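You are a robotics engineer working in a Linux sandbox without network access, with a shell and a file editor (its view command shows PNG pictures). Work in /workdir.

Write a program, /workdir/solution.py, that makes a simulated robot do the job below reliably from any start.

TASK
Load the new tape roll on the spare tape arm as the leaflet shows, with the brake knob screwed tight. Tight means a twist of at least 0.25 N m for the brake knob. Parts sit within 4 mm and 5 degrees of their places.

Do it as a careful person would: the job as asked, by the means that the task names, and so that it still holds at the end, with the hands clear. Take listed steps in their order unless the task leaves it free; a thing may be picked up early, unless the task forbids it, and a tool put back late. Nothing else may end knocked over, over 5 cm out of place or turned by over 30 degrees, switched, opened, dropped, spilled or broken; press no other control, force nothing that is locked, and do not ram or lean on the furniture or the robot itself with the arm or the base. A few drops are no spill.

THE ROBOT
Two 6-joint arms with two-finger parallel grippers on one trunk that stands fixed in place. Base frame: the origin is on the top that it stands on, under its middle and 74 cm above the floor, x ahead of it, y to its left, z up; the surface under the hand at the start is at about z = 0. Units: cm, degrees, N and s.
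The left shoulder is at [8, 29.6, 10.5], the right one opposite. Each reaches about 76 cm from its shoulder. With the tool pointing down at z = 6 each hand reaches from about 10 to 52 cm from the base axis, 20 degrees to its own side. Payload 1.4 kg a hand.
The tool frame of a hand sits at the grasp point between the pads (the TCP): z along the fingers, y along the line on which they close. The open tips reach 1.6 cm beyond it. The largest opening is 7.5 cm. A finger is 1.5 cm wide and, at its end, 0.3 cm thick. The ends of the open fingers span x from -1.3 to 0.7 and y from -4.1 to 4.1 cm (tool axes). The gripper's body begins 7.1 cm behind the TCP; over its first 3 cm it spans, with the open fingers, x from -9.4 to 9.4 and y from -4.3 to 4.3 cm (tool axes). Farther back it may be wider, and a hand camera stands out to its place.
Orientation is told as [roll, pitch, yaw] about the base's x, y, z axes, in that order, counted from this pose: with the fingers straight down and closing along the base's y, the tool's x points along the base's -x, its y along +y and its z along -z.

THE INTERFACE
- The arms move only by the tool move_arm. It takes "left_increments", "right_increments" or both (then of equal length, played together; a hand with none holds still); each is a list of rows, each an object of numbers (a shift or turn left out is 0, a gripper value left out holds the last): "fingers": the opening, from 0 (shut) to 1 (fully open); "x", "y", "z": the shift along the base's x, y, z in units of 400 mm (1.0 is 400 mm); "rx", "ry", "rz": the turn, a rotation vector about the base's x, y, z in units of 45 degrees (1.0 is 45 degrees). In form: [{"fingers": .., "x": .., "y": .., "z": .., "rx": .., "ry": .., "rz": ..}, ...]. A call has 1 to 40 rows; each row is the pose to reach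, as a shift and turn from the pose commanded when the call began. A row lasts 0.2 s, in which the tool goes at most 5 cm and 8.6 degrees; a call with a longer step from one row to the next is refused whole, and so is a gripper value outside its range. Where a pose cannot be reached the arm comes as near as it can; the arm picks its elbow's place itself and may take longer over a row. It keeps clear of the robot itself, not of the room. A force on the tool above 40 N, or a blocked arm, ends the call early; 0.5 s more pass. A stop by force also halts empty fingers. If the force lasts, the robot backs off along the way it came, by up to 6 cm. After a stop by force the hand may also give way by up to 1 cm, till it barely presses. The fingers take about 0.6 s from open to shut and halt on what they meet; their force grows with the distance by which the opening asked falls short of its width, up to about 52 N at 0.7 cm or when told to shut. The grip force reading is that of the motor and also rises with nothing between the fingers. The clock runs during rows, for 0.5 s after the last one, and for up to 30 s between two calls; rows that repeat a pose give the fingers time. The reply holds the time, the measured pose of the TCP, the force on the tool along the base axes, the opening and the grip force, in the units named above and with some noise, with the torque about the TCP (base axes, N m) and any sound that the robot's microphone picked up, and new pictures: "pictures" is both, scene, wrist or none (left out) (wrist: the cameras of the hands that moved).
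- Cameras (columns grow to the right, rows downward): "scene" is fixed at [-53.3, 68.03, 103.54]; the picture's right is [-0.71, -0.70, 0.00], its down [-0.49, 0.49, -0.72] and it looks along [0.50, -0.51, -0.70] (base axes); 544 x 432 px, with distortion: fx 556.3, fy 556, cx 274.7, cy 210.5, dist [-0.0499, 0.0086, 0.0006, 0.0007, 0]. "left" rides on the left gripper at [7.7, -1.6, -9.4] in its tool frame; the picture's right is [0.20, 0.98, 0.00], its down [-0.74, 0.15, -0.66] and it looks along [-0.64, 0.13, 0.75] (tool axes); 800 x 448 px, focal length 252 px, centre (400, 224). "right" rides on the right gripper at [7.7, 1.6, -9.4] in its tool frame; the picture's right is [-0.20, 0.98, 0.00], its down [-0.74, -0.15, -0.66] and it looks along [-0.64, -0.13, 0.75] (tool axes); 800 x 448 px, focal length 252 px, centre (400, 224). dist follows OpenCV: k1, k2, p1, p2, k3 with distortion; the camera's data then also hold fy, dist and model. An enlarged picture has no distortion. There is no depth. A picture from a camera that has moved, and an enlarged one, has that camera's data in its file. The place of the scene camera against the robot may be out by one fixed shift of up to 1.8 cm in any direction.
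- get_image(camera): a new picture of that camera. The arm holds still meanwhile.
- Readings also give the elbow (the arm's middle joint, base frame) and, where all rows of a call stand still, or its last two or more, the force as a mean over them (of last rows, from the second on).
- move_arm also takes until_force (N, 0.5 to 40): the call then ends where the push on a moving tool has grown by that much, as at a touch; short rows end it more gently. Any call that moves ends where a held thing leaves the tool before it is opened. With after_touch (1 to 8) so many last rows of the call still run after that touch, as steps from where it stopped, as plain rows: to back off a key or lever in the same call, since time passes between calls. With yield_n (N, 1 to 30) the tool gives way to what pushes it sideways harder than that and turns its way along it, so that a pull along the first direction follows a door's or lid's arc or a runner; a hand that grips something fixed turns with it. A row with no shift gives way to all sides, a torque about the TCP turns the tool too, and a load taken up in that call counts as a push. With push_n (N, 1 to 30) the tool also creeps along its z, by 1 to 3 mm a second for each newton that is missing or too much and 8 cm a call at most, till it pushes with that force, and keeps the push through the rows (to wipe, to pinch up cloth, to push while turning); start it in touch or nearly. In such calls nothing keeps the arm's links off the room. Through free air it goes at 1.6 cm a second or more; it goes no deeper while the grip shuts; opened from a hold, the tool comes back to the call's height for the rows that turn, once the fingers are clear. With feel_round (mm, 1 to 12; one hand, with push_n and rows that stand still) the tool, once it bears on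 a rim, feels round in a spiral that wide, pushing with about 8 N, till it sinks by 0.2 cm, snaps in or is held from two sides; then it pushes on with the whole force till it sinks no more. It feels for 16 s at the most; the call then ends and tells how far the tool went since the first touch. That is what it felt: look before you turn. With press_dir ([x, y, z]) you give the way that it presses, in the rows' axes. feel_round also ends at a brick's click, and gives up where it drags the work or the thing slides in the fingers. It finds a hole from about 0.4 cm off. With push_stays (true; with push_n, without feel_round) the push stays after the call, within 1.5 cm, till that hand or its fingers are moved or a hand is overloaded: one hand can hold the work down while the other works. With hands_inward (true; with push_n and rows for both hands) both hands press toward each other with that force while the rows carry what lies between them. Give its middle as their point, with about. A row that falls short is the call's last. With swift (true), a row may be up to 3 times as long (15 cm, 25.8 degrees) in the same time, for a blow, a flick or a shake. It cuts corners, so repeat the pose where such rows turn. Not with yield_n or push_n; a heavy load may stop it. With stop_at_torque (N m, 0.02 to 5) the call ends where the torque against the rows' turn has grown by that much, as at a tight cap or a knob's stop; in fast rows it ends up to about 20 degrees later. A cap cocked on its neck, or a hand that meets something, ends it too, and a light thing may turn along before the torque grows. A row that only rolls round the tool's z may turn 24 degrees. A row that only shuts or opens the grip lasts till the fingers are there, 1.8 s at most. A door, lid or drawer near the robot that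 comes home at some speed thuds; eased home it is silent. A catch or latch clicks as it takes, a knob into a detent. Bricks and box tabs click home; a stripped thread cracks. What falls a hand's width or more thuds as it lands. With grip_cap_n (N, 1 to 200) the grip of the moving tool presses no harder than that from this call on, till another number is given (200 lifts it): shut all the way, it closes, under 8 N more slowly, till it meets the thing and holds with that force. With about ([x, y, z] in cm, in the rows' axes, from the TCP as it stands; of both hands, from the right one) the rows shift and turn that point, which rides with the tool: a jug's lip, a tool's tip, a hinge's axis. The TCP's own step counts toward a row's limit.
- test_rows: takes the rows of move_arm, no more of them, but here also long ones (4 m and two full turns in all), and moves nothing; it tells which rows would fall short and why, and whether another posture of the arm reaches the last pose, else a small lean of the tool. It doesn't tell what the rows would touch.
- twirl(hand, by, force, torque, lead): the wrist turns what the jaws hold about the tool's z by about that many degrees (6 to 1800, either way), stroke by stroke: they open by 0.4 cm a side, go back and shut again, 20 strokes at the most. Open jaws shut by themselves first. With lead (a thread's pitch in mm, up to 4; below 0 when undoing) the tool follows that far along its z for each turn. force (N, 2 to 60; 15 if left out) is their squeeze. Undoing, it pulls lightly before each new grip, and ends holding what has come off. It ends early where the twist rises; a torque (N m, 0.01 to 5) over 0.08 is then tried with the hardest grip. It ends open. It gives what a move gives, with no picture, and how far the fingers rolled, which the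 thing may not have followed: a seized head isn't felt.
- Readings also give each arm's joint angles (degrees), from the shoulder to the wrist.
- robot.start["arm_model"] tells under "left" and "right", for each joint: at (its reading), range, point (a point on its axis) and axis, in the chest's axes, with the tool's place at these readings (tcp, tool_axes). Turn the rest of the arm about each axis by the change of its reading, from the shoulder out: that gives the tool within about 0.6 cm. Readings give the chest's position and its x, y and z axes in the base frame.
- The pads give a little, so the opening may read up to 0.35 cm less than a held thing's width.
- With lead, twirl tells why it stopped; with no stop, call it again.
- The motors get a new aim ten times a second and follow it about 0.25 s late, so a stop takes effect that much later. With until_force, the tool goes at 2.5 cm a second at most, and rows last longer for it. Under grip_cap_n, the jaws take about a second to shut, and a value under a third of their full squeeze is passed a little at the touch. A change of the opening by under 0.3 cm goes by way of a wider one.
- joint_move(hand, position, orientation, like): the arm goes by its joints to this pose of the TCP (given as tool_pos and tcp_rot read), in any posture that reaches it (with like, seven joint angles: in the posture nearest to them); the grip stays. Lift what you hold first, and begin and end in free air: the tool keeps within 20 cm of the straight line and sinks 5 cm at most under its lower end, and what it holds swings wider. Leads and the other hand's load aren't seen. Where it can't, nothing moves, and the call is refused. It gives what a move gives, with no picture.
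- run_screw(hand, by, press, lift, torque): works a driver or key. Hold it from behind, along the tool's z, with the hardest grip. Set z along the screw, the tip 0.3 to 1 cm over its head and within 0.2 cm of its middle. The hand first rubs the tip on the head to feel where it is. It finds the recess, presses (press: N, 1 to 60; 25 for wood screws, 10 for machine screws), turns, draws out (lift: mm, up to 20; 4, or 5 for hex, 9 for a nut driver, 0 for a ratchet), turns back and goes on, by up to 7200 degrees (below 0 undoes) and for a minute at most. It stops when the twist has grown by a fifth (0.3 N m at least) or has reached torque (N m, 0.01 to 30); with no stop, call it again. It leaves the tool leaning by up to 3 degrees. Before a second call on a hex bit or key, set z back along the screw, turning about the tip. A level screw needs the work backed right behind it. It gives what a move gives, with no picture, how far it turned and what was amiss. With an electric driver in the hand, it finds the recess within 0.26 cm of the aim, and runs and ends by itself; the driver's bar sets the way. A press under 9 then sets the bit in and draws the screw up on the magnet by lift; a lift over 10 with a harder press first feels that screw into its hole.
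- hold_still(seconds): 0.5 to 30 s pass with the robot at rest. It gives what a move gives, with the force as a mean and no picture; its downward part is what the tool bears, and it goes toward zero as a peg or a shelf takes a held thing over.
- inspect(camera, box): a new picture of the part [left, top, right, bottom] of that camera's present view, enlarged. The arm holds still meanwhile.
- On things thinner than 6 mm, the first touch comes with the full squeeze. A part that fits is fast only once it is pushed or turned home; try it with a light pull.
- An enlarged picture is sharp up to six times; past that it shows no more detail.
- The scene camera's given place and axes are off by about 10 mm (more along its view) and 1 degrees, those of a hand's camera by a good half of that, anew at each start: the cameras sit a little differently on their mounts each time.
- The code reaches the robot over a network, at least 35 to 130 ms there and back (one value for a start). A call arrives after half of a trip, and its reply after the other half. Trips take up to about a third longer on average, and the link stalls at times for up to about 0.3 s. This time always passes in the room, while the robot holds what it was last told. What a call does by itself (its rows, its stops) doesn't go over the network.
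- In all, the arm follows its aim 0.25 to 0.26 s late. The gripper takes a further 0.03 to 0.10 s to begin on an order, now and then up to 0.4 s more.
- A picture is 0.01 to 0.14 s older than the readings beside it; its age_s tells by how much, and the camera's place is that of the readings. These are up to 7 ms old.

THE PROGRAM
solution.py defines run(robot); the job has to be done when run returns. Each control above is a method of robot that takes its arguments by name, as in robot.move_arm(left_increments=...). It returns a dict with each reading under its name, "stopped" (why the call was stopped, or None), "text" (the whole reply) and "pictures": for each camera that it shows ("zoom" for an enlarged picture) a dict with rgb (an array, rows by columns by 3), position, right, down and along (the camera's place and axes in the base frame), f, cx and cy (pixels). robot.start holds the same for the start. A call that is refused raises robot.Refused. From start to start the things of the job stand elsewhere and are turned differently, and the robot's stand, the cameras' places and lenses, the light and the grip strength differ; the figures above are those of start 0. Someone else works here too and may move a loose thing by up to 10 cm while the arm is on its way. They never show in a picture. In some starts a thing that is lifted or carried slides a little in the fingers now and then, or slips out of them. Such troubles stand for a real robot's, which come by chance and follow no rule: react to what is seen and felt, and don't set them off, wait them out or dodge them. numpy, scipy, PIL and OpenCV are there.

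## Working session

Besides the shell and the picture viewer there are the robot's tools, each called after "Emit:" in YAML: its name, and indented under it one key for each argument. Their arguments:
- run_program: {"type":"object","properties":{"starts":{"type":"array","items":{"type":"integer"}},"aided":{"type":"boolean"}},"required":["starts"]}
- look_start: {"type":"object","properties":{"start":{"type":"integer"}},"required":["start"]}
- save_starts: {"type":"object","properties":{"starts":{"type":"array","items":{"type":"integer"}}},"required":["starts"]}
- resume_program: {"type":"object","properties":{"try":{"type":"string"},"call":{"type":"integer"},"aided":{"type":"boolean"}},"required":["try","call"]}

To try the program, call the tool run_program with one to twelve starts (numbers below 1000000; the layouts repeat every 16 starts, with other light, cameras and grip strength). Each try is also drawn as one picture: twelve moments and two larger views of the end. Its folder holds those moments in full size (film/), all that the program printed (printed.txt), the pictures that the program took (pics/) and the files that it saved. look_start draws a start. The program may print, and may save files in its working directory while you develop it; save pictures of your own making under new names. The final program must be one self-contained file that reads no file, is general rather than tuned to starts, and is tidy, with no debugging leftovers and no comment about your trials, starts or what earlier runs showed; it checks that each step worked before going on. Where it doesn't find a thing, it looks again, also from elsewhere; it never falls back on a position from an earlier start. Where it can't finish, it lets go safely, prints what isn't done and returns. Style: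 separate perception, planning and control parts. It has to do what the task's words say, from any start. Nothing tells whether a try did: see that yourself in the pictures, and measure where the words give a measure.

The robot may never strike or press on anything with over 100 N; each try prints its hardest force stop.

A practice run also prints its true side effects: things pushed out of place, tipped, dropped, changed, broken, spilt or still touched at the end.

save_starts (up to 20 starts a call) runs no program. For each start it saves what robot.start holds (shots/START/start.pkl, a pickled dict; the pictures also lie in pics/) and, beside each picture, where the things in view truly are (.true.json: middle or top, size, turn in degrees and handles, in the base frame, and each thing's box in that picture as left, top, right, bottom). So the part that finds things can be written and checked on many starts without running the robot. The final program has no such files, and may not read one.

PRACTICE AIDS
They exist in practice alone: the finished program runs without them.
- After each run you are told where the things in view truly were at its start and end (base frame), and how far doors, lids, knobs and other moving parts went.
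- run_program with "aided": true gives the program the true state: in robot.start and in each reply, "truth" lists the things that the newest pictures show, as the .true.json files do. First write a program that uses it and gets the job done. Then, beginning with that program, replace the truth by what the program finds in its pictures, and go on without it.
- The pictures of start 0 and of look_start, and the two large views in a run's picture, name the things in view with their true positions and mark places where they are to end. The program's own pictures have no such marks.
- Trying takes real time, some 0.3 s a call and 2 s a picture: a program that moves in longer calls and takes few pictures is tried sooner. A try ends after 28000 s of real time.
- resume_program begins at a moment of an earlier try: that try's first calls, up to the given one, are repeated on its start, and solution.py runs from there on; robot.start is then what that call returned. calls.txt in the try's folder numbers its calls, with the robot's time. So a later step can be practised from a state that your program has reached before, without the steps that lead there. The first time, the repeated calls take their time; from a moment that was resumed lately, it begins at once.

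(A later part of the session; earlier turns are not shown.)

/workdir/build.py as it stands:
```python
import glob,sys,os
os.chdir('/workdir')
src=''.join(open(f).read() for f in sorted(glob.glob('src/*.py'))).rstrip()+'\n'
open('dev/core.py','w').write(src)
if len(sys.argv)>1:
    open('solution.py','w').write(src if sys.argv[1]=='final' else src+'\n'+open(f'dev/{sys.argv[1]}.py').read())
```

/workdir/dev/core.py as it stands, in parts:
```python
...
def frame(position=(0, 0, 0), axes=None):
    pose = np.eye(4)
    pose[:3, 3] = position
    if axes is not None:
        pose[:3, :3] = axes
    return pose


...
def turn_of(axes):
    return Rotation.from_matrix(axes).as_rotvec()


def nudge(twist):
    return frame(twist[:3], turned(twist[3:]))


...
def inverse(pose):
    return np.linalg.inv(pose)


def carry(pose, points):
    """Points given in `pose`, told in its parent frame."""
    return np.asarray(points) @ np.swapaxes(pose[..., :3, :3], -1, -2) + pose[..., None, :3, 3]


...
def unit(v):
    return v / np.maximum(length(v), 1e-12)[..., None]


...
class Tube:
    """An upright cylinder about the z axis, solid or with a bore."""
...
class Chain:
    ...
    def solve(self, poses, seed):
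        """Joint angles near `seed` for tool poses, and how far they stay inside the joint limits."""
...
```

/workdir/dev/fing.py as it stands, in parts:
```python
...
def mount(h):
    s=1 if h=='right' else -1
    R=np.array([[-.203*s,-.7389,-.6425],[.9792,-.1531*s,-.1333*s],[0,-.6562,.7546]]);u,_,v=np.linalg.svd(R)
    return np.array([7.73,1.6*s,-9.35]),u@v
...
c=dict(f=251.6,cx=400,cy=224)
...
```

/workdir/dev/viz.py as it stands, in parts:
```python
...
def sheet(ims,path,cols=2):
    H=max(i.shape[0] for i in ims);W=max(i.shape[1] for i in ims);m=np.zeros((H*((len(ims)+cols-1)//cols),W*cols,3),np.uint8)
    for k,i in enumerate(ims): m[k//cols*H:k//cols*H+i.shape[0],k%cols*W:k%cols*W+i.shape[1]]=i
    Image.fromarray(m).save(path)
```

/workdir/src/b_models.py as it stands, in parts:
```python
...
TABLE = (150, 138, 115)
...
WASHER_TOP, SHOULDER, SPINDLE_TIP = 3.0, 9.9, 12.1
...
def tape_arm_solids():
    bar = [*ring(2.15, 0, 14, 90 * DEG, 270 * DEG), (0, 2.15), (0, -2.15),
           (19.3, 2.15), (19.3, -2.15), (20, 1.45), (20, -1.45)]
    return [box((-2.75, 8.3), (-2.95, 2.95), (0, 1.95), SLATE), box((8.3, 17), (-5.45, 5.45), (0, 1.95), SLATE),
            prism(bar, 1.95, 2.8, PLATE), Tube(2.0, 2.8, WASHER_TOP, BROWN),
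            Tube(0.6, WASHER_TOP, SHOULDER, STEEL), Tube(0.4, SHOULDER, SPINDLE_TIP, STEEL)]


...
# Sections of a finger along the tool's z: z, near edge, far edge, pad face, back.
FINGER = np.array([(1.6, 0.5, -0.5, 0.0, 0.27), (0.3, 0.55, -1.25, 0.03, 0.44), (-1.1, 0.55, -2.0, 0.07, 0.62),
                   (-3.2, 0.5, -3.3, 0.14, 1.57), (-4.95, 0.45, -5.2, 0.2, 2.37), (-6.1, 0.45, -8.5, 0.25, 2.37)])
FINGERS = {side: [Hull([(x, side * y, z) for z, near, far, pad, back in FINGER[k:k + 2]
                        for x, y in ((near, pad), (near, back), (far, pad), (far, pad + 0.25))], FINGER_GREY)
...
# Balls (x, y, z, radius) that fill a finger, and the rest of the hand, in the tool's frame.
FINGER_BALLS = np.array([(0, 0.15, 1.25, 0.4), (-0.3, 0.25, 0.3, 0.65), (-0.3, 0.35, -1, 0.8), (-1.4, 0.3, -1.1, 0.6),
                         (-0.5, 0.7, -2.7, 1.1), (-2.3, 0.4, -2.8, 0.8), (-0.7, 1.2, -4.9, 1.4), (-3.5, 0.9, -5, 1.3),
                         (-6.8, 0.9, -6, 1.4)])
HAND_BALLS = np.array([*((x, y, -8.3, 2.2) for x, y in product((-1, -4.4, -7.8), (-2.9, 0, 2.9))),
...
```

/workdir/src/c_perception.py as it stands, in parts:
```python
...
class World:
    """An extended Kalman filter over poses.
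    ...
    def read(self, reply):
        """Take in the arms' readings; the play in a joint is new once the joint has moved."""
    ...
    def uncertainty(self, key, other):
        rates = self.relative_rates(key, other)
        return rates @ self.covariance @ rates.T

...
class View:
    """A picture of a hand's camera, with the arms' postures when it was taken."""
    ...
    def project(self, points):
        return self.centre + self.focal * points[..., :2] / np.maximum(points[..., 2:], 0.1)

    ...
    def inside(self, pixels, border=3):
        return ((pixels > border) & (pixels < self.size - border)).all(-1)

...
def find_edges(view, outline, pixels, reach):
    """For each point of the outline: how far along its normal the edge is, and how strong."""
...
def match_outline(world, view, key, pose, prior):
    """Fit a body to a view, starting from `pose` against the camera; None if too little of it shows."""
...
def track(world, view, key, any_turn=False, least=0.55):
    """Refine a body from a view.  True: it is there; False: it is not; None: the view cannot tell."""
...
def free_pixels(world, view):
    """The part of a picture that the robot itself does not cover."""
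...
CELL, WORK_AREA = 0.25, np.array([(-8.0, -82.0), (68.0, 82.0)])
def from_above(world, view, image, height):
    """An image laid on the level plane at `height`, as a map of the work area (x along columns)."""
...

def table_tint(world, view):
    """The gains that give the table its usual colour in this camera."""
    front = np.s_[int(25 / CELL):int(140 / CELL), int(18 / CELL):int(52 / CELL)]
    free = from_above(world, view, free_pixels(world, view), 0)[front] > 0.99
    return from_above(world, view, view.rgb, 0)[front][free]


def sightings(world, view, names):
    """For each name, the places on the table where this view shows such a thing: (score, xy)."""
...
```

View /workdir/tmp/a.png

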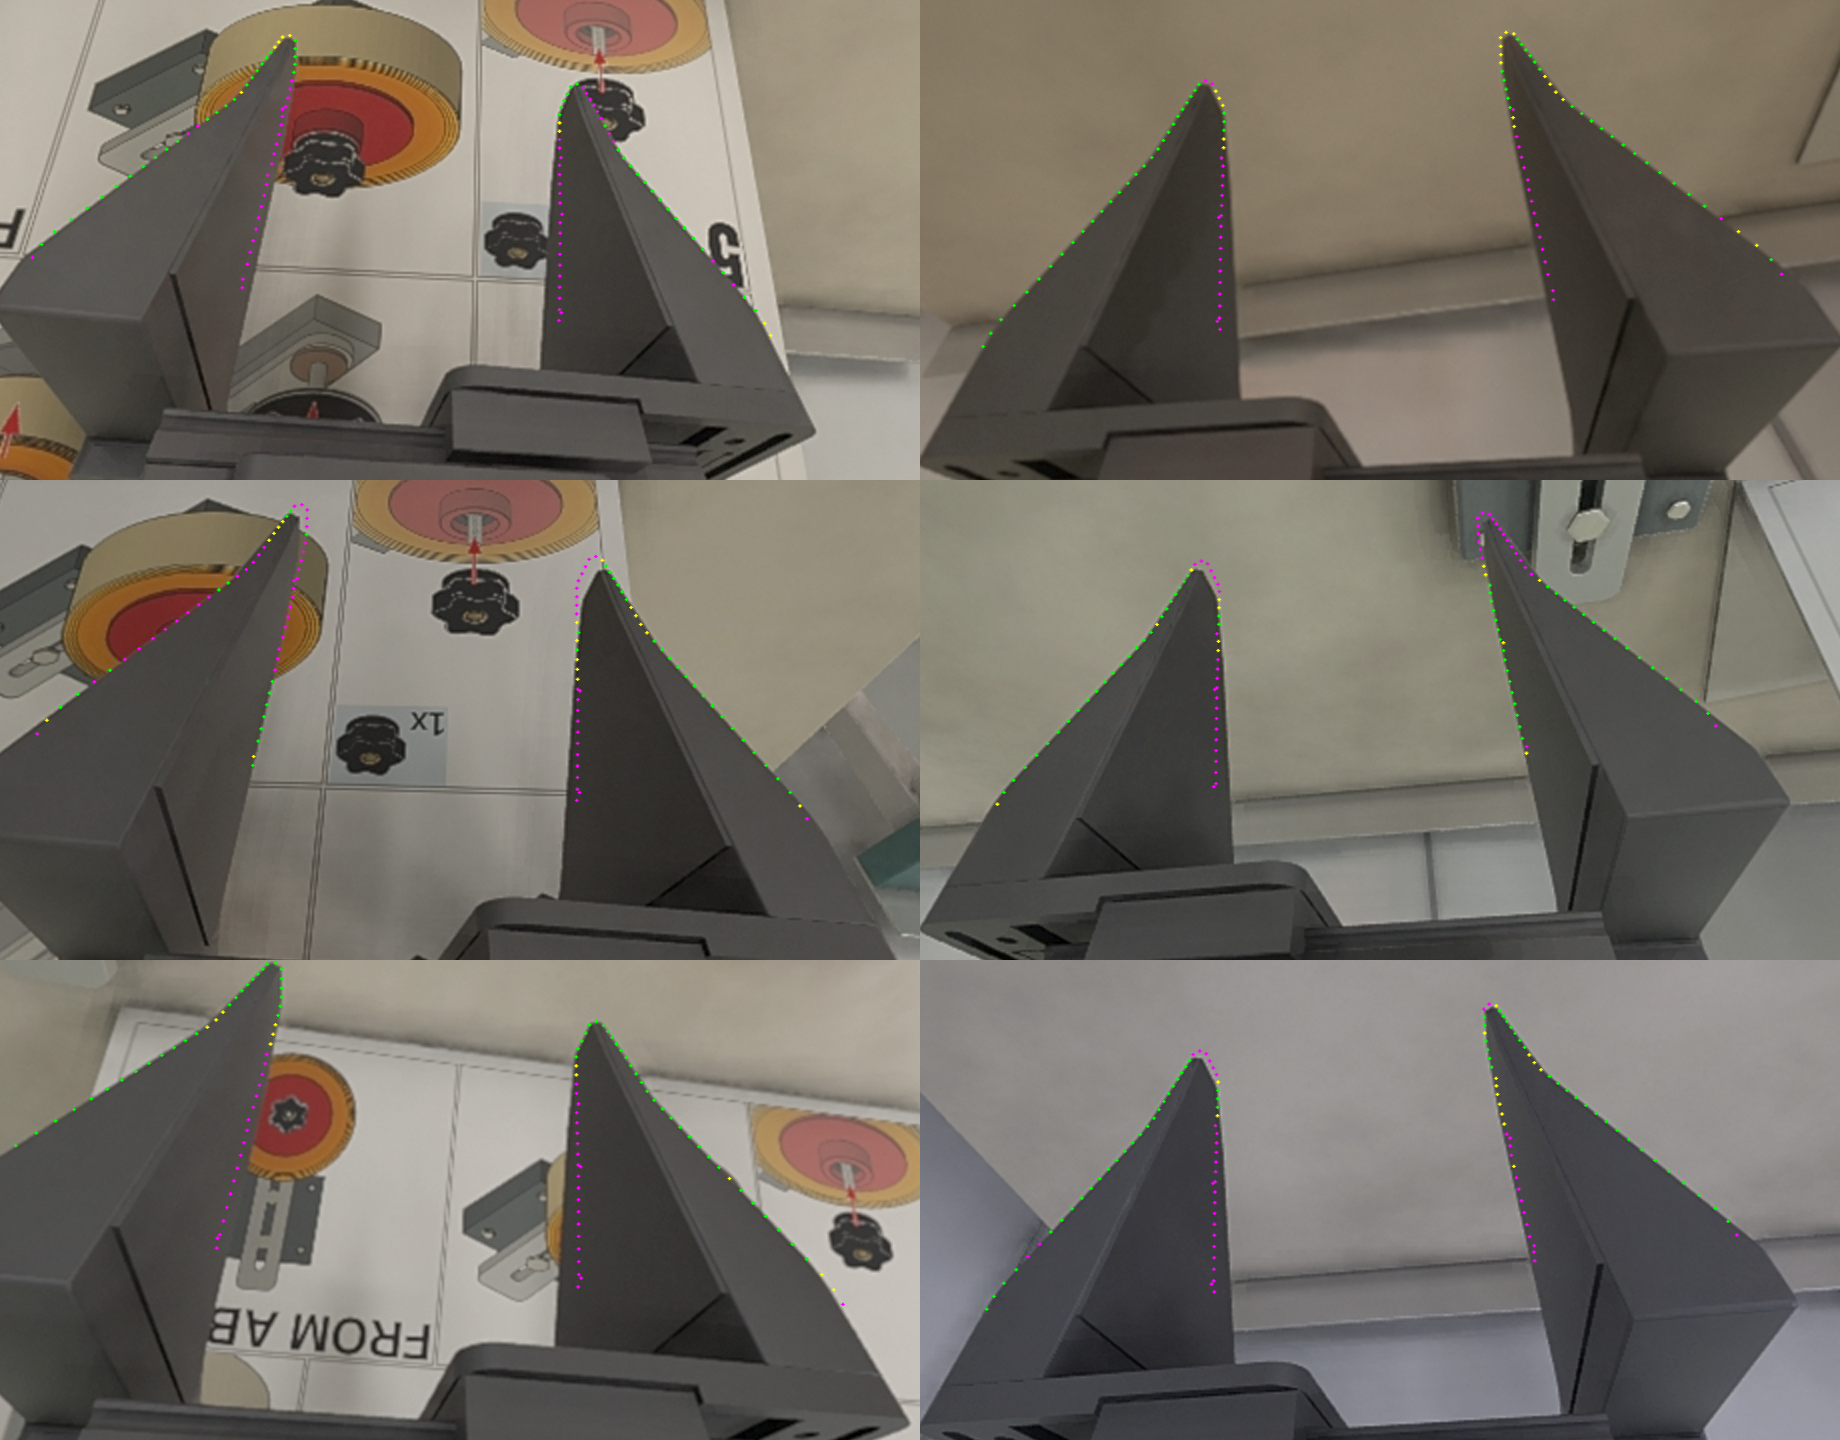

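```bash
cd /workdir/dev; cat > fing2.py <<'EOF'
import pickle,time,numpy as np,core as C,viz,cv2
from scipy.optimize import least_squares
from fing import mount
np.set_printoptions(precision=2,suppress=True,linewidth=170)
V=[];M=[];M0=[]
def add(h,pic,r,k): V.append((C.View(h,pic,r),r[h+'_finger_gap'],k))
for s in range(16):
    st=pickle.load(open(f'../shots/{s}/start.pkl','rb'));w=C.World(st)
    for h in C.HANDS:
        v=C.View(h,st['pictures'][h],st);C.track(w,v,h,least=.2);add(h,st['pictures'][h],st,len(M));M.append(w.value[h,'mount']);M0.append(C.frame(*mount(h)))
L=pickle.load(open('../runs/008_start4/log.pkl','rb'))
for n,k,r in L[1:]:
    if 'right_finger_gap' in r: last=r
    if 'right' in r.get('pictures',{}): add('right',r['pictures']['right'],last,9)
    if n=='inspect' and k['camera']=='right' and k['box'][0]==280: add('right',r['pictures']['zoom'],last,9)
    if n=='inspect' and k['camera']=='left': add('left',r['pictures']['zoom'],last,8)
ZF=[.3,-1.1,-3.2,-4.95]
def lines(p):
    n0,n1,b0,kz,kb,sz,sb,pad=p[:8];f=p[8:];pd=lambda z:pad*(1.6-z)/6.55;nr=lambda z:n0+(n1-n0)*(1.6-z)/6.55
    A=[(n0,0,1.6),(n0,b0,1.6),(nr(kz),kb,kz),(nr(sz),sb,sz)]
    B=[(n0,0,1.6),(f[0],0,1.6)]+[(x,pd(z),z) for x,z in zip(f[1:],ZF)]
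    P=[];T=[];K=[]
    for j,(Ls,ns) in enumerate(((A,(2,10,14)),(B,(5,6,6,7,5)))):
        Ls=np.array(Ls)
        for i,(a,b,n) in enumerate(zip(Ls,Ls[1:],ns)):
            t=(np.arange(n)+.8)/(n+.6);P.append(a+t[:,None]*(b-a));T.append(np.tile(C.unit(b-a)*(1-2*j),(n,1)));K+=[j*10+i]*n
    return np.vstack(P),np.vstack(T),np.array(K)
p=np.array([.55,.45,.27,-1.1,.62,-4.95,2.37,.1,-.5,-1.35,-2.3,-3.7,-5.3]);p0=p.copy()
def pix(v,g,m,p):
    P,T,K=lines(p);out=[];nn=[];ok=[]
    for s in (1,-1):
        X=(P+[0,g/2,0])*[1,s,1];uv=v.project(C.carry(C.inverse(m),X));t=C.unit(v.project(C.carry(C.inverse(m),X+.01*T*[1,s,1]))-uv)
        out.append(uv);nn.append(t[:,::-1]*[-1,1]*s);ok.append(((K<10)|(g/2-s*m[1,3]>.5)&(g>2))&v.inside(uv,8)&((K!=0)|(g>1)))
    return np.vstack(out),np.vstack(nn),np.concatenate(ok),np.r_[K,K]
class O: pass
for it,reach in enumerate((7,6,5,4,3,3,2,2,2,1.5,1.5)):
    obs=[]
    for v,g,k in V:
        uv,n,ok,K=pix(v,g,M[k],p);o=O();o.normals=n;c=np.array(C.FINGER_GREY)-C.TABLE;o.weights=np.tile(c/(c@c),(len(n),1))
        z=(v.focal/251.6)**.7;d,st=C.find_edges(v,o,uv,reach*z);obs.append((uv+n*d[:,None],n,ok&(st>.3),z))
    N=len(p)+6*len(M);H=np.zeros((N,N));b=np.zeros(N);E=[];KK=[]
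    for (v,g,k),(q,n,ok,z) in zip(V,obs):
        f=lambda d:((pix(v,g,M[k]@C.nudge(d[-6:]),p+d[:-6])[0]-q)*n).sum(1)[ok]/z
        r=f(np.zeros(len(p)+6));J=np.array([(f(e*1e-4)-r)/1e-4 for e in np.eye(len(p)+6)]).T;w=1/(1+(r/(reach/4))**2)/.5**2
        ix=np.r_[:len(p),len(p)+6*k+np.arange(6)];H[np.ix_(ix,ix)]+=J.T@(J*w[:,None]);b[ix]-=J.T@(w*r);E.append(r);KK.append(K[ok])
    for k in range(len(M)):
        D=C.inverse(M0[k])@M[k];s=np.r_[[.45]*3,[.012]*3]**-2.;ix=len(p)+6*k+np.arange(6);H[ix,ix]+=s;b[ix]-=s*np.r_[D[:3,3],C.turn_of(D[:3,:3])]
    H[range(len(p)),range(len(p))]+=4;b[:len(p)]-=4*(p-p0)
    d=np.linalg.solve(H,b);p+=d[:len(p)];M=[m@C.nudge(x) for m,x in zip(M,d[len(p):].reshape(-1,6))]
    E=np.concatenate(E);KK=np.concatenate(KK);print(reach,len(E),np.median(abs(E)).round(3),p)
print(np.sqrt(np.diag(np.linalg.inv(H)))[:len(p)])
print({int(k):(round(np.median(E[KK==k]),2),round(np.median(abs(E[KK==k])),2)) for k in np.unique(KK)})
D=np.array([np.r_[m[:3,3]-m0[:3,3],np.degrees(C.turn_of(m[:3,:3]@m0[:3,:3].T))] for m,m0 in zip(M,M0)]);print(D.mean(0),D.std(0));print(D[[8,9,30,31]])
ims=[]
for v,g,k in [V[3],V[4],V[33],V[35],V[39],V[40]]:
    im=v.rgb.astype(np.uint8).copy();uv,n,ok,K=pix(v,g,M[k],p)
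    for q in uv[ok]: cv2.circle(im,tuple((q*8-4).astype(int)),7,(0,255,0),-1,cv2.LINE_AA,3)
    ims.append(im)
viz.sheet(ims,'../tmp/a.png')
EOF
export OMP_NUM_THREADS=1 OPENBLAS_NUM_THREADS=1; time python fing2.py; ALT=1 python errfit2.py 005_start4 005_start15
```

```text
7 4033 0.972 [ 0.76  0.99  0.25 -1.11  0.67 -5.05  2.16  0.2  -0.27 -1.55 -2.7  -4.36 -5.93]
6 4096 0.291 [ 0.77  1.02  0.27 -1.2   0.69 -5.04  2.13  0.24 -0.31 -1.68 -2.81 -4.52 -5.95]
5 4083 0.115 [ 0.77  1.03  0.28 -1.22  0.69 -5.04  2.12  0.25 -0.31 -1.68 -2.82 -4.54 -5.96]
4 4066 0.104 [ 0.78  1.02  0.28 -1.21  0.7  -5.04  2.13  0.25 -0.31 -1.68 -2.82 -4.55 -5.95]
3 4052 0.099 [ 0.78  1.01  0.28 -1.2   0.7  -5.03  2.14  0.26 -0.3  -1.68 -2.83 -4.57 -5.96]
3 4047 0.096 [ 0.78  1.    0.28 -1.2   0.7  -5.03  2.15  0.26 -0.3  -1.68 -2.83 -4.58 -5.97]
2 4012 0.097 [ 0.78  0.98  0.29 -1.18  0.71 -5.02  2.18  0.27 -0.3  -1.68 -2.84 -4.6  -5.99]
2 4004 0.09 [ 0.78  0.96  0.29 -1.17  0.72 -5.01  2.2   0.28 -0.29 -1.68 -2.85 -4.62 -6.01]
2 3997 0.09 [ 0.78  0.94  0.29 -1.16  0.72 -5.01  2.22  0.29 -0.29 -1.69 -2.86 -4.63 -6.04]
1.5 3961 0.089 [ 0.79  0.92  0.29 -1.15  0.73 -5.    2.25  0.29 -0.29 -1.69 -2.87 -4.65 -6.05]
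1.5 3959 0.088 [ 0.79  0.9   0.29 -1.14  0.73 -4.99  2.27  0.3  -0.28 -1.69 -2.87 -4.66 -6.07]
[0.08 0.07 0.   0.01 0.01 0.47 0.18 0.01 0.08 0.08 0.08 0.08 0.09]
{0: (np.float64(0.05), np.float64(0.21)), 1: (np.float64(-0.01), np.float64(0.06)), 2: (np.float64(0.01), np.float64(0.06)), 10: (np.float64(-0.05), np.float64(0.13)), 11: (np.float64(0.01), np.float64(0.11)), 12: (np.float64(0.05), np.float64(0.19)), 13: (np.float64(0.01), np.float64(0.08)), 14: (np.float64(-0.06), np.float64(0.19))}
[ 0.04  0.07  0.07  0.01  0.04 -0.09] [0.52 0.27 0.56 0.39 0.33 0.53]
[[ 0.28  0.07  0.39  0.   -0.52  0.49]
 [ 0.43  0.03 -0.29  0.36  0.31 -1.28]
 [ 0.76  0.56  0.04  0.36 -0.04  0.19]
 [-0.08 -0.1  -0.45 -0.11  0.45 -0.47]]
005_start4 left off mount shift base flex dir chi 2.72 1.18 rms [0.12 0.13 0.09 0.1  0.06 0.06]
     [-0.01 -0.11  0.33 -3.84  0.99  1.04] [-0.42 -0.35 -0.25  0.03 -0.11  0.41] [-1.31 -0.1   0.21] [ 0.12 -0.72] [ 0.05  0.02  0.3   0.56 -2.09] [-0.15 -0.01 -0.01 -0.03 -0.1  -0.08] []
005_start4 right off mount shift base flex dir chi 2.22 1.02 rms [0.09 0.13 0.1  0.07 0.06 0.1 ]
     [-0.57 -0.03  0.65  2.2  -1.96 -2.2 ] [ 0.77  0.37 -0.65  0.15  0.1  -0.33] [ 1.03 -0.1  -0.35] [-0.22 -0.64] [ 0.06 -0.1   0.26  0.49  0.89] [-0.11 -0.06 -0.03 -0.05 -0.06 -0.04] []
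005_start15 left off mount shift base flex dir chi 4.11 1.35 rms [0.18 0.16 0.09 0.11 0.05 0.09]
     [-0.82  0.43 -1.08 -3.72 -1.9  -2.15] [ 0.07 -0.06  0.02  0.6   0.54  0.12] [-1.93  0.02 -0.01] [ 0.53 -0.42] [ 0.03 -0.    0.37  0.67 -0.49] [-0.16 -0.01  0.03 -0.02 -0.1  -0.07] []
005_start15 right off mount shift base flex dir chi 2.36 0.98 rms [0.09 0.09 0.1  0.08 0.05 0.07]
     [-0.21  0.29 -0.46 -1.74 -1.31 -0.07] [ 0.14  0.41 -0.01 -0.33 -0.05 -0.57] [-0.77 -0.38 -0.35] [ 0.05 -0.69] [ 0.03  0.01  0.08  0.46 -0.  ] [-0.12 -0.03 -0.03 -0.02 -0.1  -0.07] []
real	1m53.166s
user	0m15.820s
sys	1m23.901s
```

View /workdir/tmp/a.png

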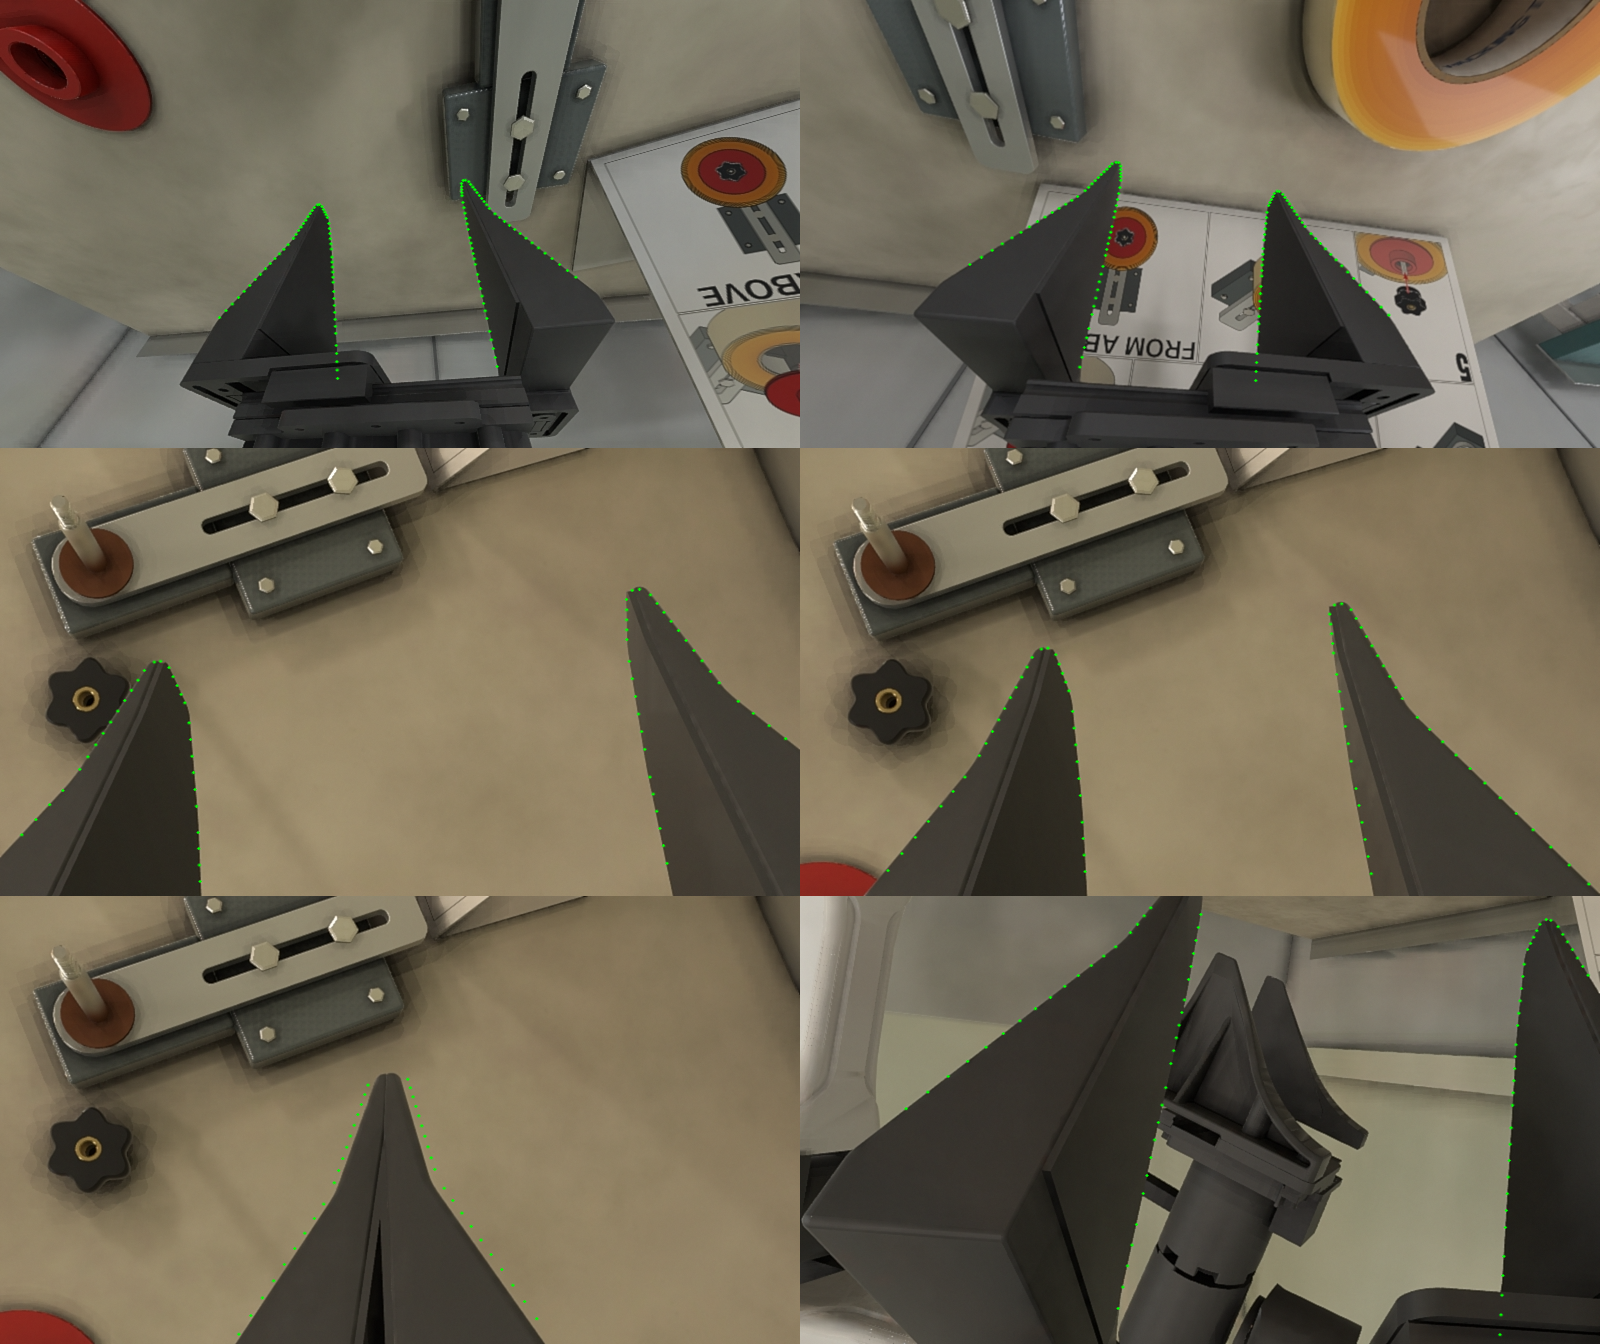

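```bash
cd /workdir; python - <<'EOF'
s=open('src/b_models.py').read()
a=s.index('FINGER = np.array');b=s.index('FINGERS = ')
s=s[:a]+'''FINGER = np.array([(1.6, 0.54, -0.53, 0.0, 0.29), (0.3, 0.56, -1.93, 0.06, 0.5), (-1.14, 0.59, -3.13, 0.125, 0.73),
                   (-3.2, 0.62, -4.9, 0.22, 1.555), (-4.99, 0.65, -6.33, 0.3, 2.27), (-6.1, 0.65, -8.5, 0.35, 2.3)])
'''+s[b:]
s=s.replace('''FINGER_BALLS = np.array([(0, 0.15, 1.25, 0.4), (-0.3, 0.25, 0.3, 0.65), (-0.3, 0.35, -1, 0.8), (-1.4, 0.3, -1.1, 0.6),
                         (-0.5, 0.7, -2.7, 1.1), (-2.3, 0.4, -2.8, 0.8), (-0.7, 1.2, -4.9, 1.4), (-3.5, 0.9, -5, 1.3),
                         (-6.8, 0.9, -6, 1.4)])''','''FINGER_BALLS = np.array([(0, 0.15, 1.2, 0.45), (0, 0.25, 0.3, 0.6), (-1.1, 0.25, 0.3, 0.6), (-0.2, 0.4, -1.1, 0.8),
                         (-2.1, 0.3, -1.1, 0.8), (-0.5, 0.8, -2.9, 1.15), (-3.3, 0.5, -2.9, 1.1), (-0.7, 1.2, -4.9, 1.45),
                         (-3.5, 1.1, -5, 1.4), (-6.6, 1.1, -5.8, 1.5)])''')
s=s.replace('Tube(2.0, 2.8, WASHER_TOP','Tube(2.0, 2.8, WASHER_TOP')
open('src/b_models.py','w').write(s)
s=open('src/c_perception.py').read()
s=s.replace('''def table_tint(world, view):
    """The gains that give the table its usual colour in this camera."""
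    front = np.s_[int(25 / CELL):int(140 / CELL), int(18 / CELL):int(52 / CELL)]
    free = from_above(world, view, free_pixels(world, view), 0)[front] > 0.99
    return from_above(world, view, view.rgb, 0)[front][free]
''','''def table_tint(world, view):
    """The gains that give the table its usual colour in this view; None if too little of it shows."""
    front = np.s_[int(30 / CELL):int(134 / CELL), int(18 / CELL):int(50 / CELL)]
    free = from_above(world, view, free_pixels(world, view), 0)[front] > 0.99
    if free.sum() * CELL ** 2 < 400:
        return None
    return TABLE / np.median(from_above(world, view, view.rgb, 0)[front][free], axis=0)
''')
open('src/c_perception.py','w').write(s)
EOF
python build.py; cd dev; cat > t_det.py <<'EOF'
import pickle,time,numpy as np,core as C,viz,sys
np.set_printoptions(precision=2,suppress=True,linewidth=170)
for run in ('005_start4','005_start15'):
    L=pickle.load(open(f'../runs/{run}/log.pkl','rb'));st=L[0][2];w=C.World(st)
    print({t['name']:t['centre'] for t in st['truth']})
    for n,k,r in L[1:]:
        for h in C.HANDS:
            if h in r['pictures'] and r[h+'_joint angles'][5]<60:
                t=time.time();w.read(r);v=C.View(h,r['pictures'][h],r);tint=C.table_tint(w,v)
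                v=C.View(h,r['pictures'][h],r,1 if tint is None else tint)
                m=C.match_outline(w,v,h,C.inverse(w.value[h,'mount']),w.uncertainty(h,v.camera));C.track(w,v,h)
                S=C.sightings(w,v,C.THINGS)
                print(h,r[h+'_joint angles'],tint,round(m.quality,2),round(time.time()-t,1))
                print('    ',{n:[(round(float(a),2),*map(float,b)) for a,b in s] for n,s in S.items() if s})
    del L
EOF
time python t_det.py
```

```text
{'ribbed roll hub': [33.3, 15.6, 3.3], 'new sealer tape roll': [34.4, 36.2, 2.4], 'keeper disc': [18.8, -18.5, 1.0], 'brake knob': [27.7, -6.9, 1.2], 'leaflet': [62.5, 18.9, 13.3]}
left [-49.9, -5.1, 0.0, 67.9, 83.0, 52.5, 111.4] [1.08 1.11 1.17] 0.68 6.2
     {'arm': [(0.8, 30.25, -2.0), (0.7, 55.0, 32.0), (0.54, 53.5, 4.5)], 'hub': [(0.99, 32.75, 13.5)], 'roll': [(0.65, 36.0, 35.25)]}
left [-15.4, -5.0, 0.0, 68.9, 82.8, 51.4, 111.7] [1.18 1.21 1.28] 0.83 1.7
     {'arm': [(0.74, 29.75, -0.75), (0.71, 54.5, 32.75), (0.61, 52.75, 5.75)], 'hub': [(0.56, 33.0, 12.5)], 'disc': [(0.99, 16.5, -19.5)], 'knob': [(0.56, 26.0, -7.0)]}
left [19.7, -4.8, 0.0, 67.7, 83.4, 51.6, 111.7] [1.2  1.21 1.27] 0.9 1.3
     {'arm': [(0.68, 29.75, 0.5)], 'hub': [(0.98, 32.5, 15.75), (0.59, 4.25, -24.25)], 'disc': [(1.0, 17.0, -17.5)], 'knob': [(0.55, 26.25, -5.75)]}
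left [49.8, -5.1, 0.0, 67.9, 83.7, 51.6, 111.5] [1.3  1.31 1.39] 0.83 1.3
     {'arm': [(0.74, 30.25, 1.0)], 'hub': [(0.6, 5.0, -23.25)], 'disc': [(0.99, 17.75, -16.75)], 'knob': [(0.54, 26.5, -5.25)]}
right [-49.8, -5.1, 0.0, 68.0, 83.0, 52.5, 111.5] [1.07 1.11 1.2 ] 0.94 2.3
     {'arm': [(0.76, 32.5, -2.75), (0.6, 55.5, 3.0)], 'hub': [(0.91, 35.5, 12.75)], 'disc': [(0.98, 19.75, -20.0)]}
right [-15.0, -5.3, 0.0, 68.4, 82.6, 52.1, 112.6] [0.94 0.97 1.05] 0.89 1.3
     {'arm': [(0.73, 32.75, -0.75), (0.7, 56.25, 5.5), (0.65, 31.5, 36.75)], 'hub': [(0.96, 35.5, 14.75), (0.73, 8.75, 28.75)]}
right [20.0, -5.3, 0.0, 68.6, 82.4, 52.1, 112.5] [0.94 0.98 1.06] 0.92 1.4
     {'arm': [(0.77, 57.75, 33.75), (0.63, 57.75, 7.75), (0.63, 32.25, 0.5)], 'hub': [(1.0, 35.25, 16.25)], 'roll': [(1.0, 36.75, 37.0)]}
right [49.9, -5.0, 0.0, 68.0, 83.1, 52.2, 112.0] [0.96 0.99 1.07] 0.75 1.4
     {'arm': [(0.78, 58.0, 34.5), (0.73, 32.0, 1.0), (0.59, 59.5, 38.75)], 'hub': [(0.5, 32.75, 14.75)], 'roll': [(0.99, 37.0, 38.5)]}
{'ribbed roll hub': [20.9, 9.8, 3.3], 'new sealer tape roll': [31.9, 26.7, 2.4], 'keeper disc': [28.3, -33.5, 1.0], 'brake knob': [19.7, -5.7, 1.2], 'leaflet': [59.8, 30.6, 13.3]}
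left [-49.7, -5.5, 0.0, 68.5, 82.6, 52.7, 111.8] [1.3  1.4  1.43] 0.77 2.5
     {'arm': [(0.77, 31.25, -4.75), (0.71, 48.75, 42.25), (0.56, 53.25, 15.25)], 'hub': [(0.96, 20.25, 4.5)], 'roll': [(1.0, 31.75, 23.75)]}
left [-15.4, -4.4, 0.0, 67.7, 83.3, 51.3, 111.7] [1.34 1.39 1.41] 0.92 1.5
     {'arm': [(0.76, 29.25, -1.0), (0.7, 47.0, 43.5), (0.58, 51.0, 17.75)], 'hub': [(0.99, 18.75, 8.0)], 'disc': [(1.0, 27.0, -35.75)], 'knob': [(0.7, 18.0, -8.0)]}
left [19.8, -4.9, 0.0, 68.1, 83.8, 51.6, 111.6] [1.3  1.34 1.37] 0.87 1.5
     {'arm': [(0.68, 29.0, 1.75)], 'hub': [(0.53, 5.0, -24.5)], 'disc': [(0.95, 26.75, -30.0)], 'knob': [(0.65, 18.5, -4.25)]}
left [49.9, -5.6, 0.0, 68.3, 83.6, 51.5, 112.1] [1.34 1.38 1.42] 0.83 1.4
     {'arm': [(0.68, 29.5, 3.75)], 'hub': [(0.58, 48.5, -75.75), (0.54, 6.75, -21.75)], 'disc': [(0.86, 27.25, -27.25)], 'knob': [(0.5, 19.25, -2.0)]}
right [-49.7, -5.3, 0.0, 68.4, 82.7, 52.8, 111.5] [1.08 1.09 1.1 ] 0.95 1.9
     {'arm': [(0.77, 30.75, 0.25), (0.6, 53.25, 17.5)], 'knob': [(0.6, 19.5, -5.5)]}
right [-15.6, -5.0, 0.0, 68.8, 83.1, 51.3, 111.4] [1.12 1.15 1.17] 0.92 1.5
     {'arm': [(0.68, 53.25, 17.5), (0.67, 30.5, -0.5)], 'hub': [(0.97, 20.5, 9.25), (0.5, 7.5, 28.25)], 'roll': [(0.96, 31.75, 25.25)]}
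right [19.8, -4.9, 0.0, 68.3, 83.2, 51.5, 111.9] [1.04 1.07 1.08] 0.93 1.4
     {'arm': [(0.73, 49.0, 40.0), (0.62, 52.5, 15.75), (0.59, 31.0, -1.0)], 'hub': [(1.0, 21.0, 8.5), (0.55, 6.5, 27.0)], 'roll': [(0.94, 31.75, 24.75)]}
right [50.0, -5.1, 0.0, 67.8, 83.4, 51.7, 111.9] [0.94 0.96 0.98] 0.76 1.5
     {'arm': [(0.8, 49.25, 40.5)], 'hub': [(1.0, 21.5, 8.5), (0.63, 35.5, 70.25), (0.53, 7.0, 24.25)], 'roll': [(0.95, 32.25, 24.75)]}
real	0m31.122s
user	0m27.059s
sys	0m7.538s
```

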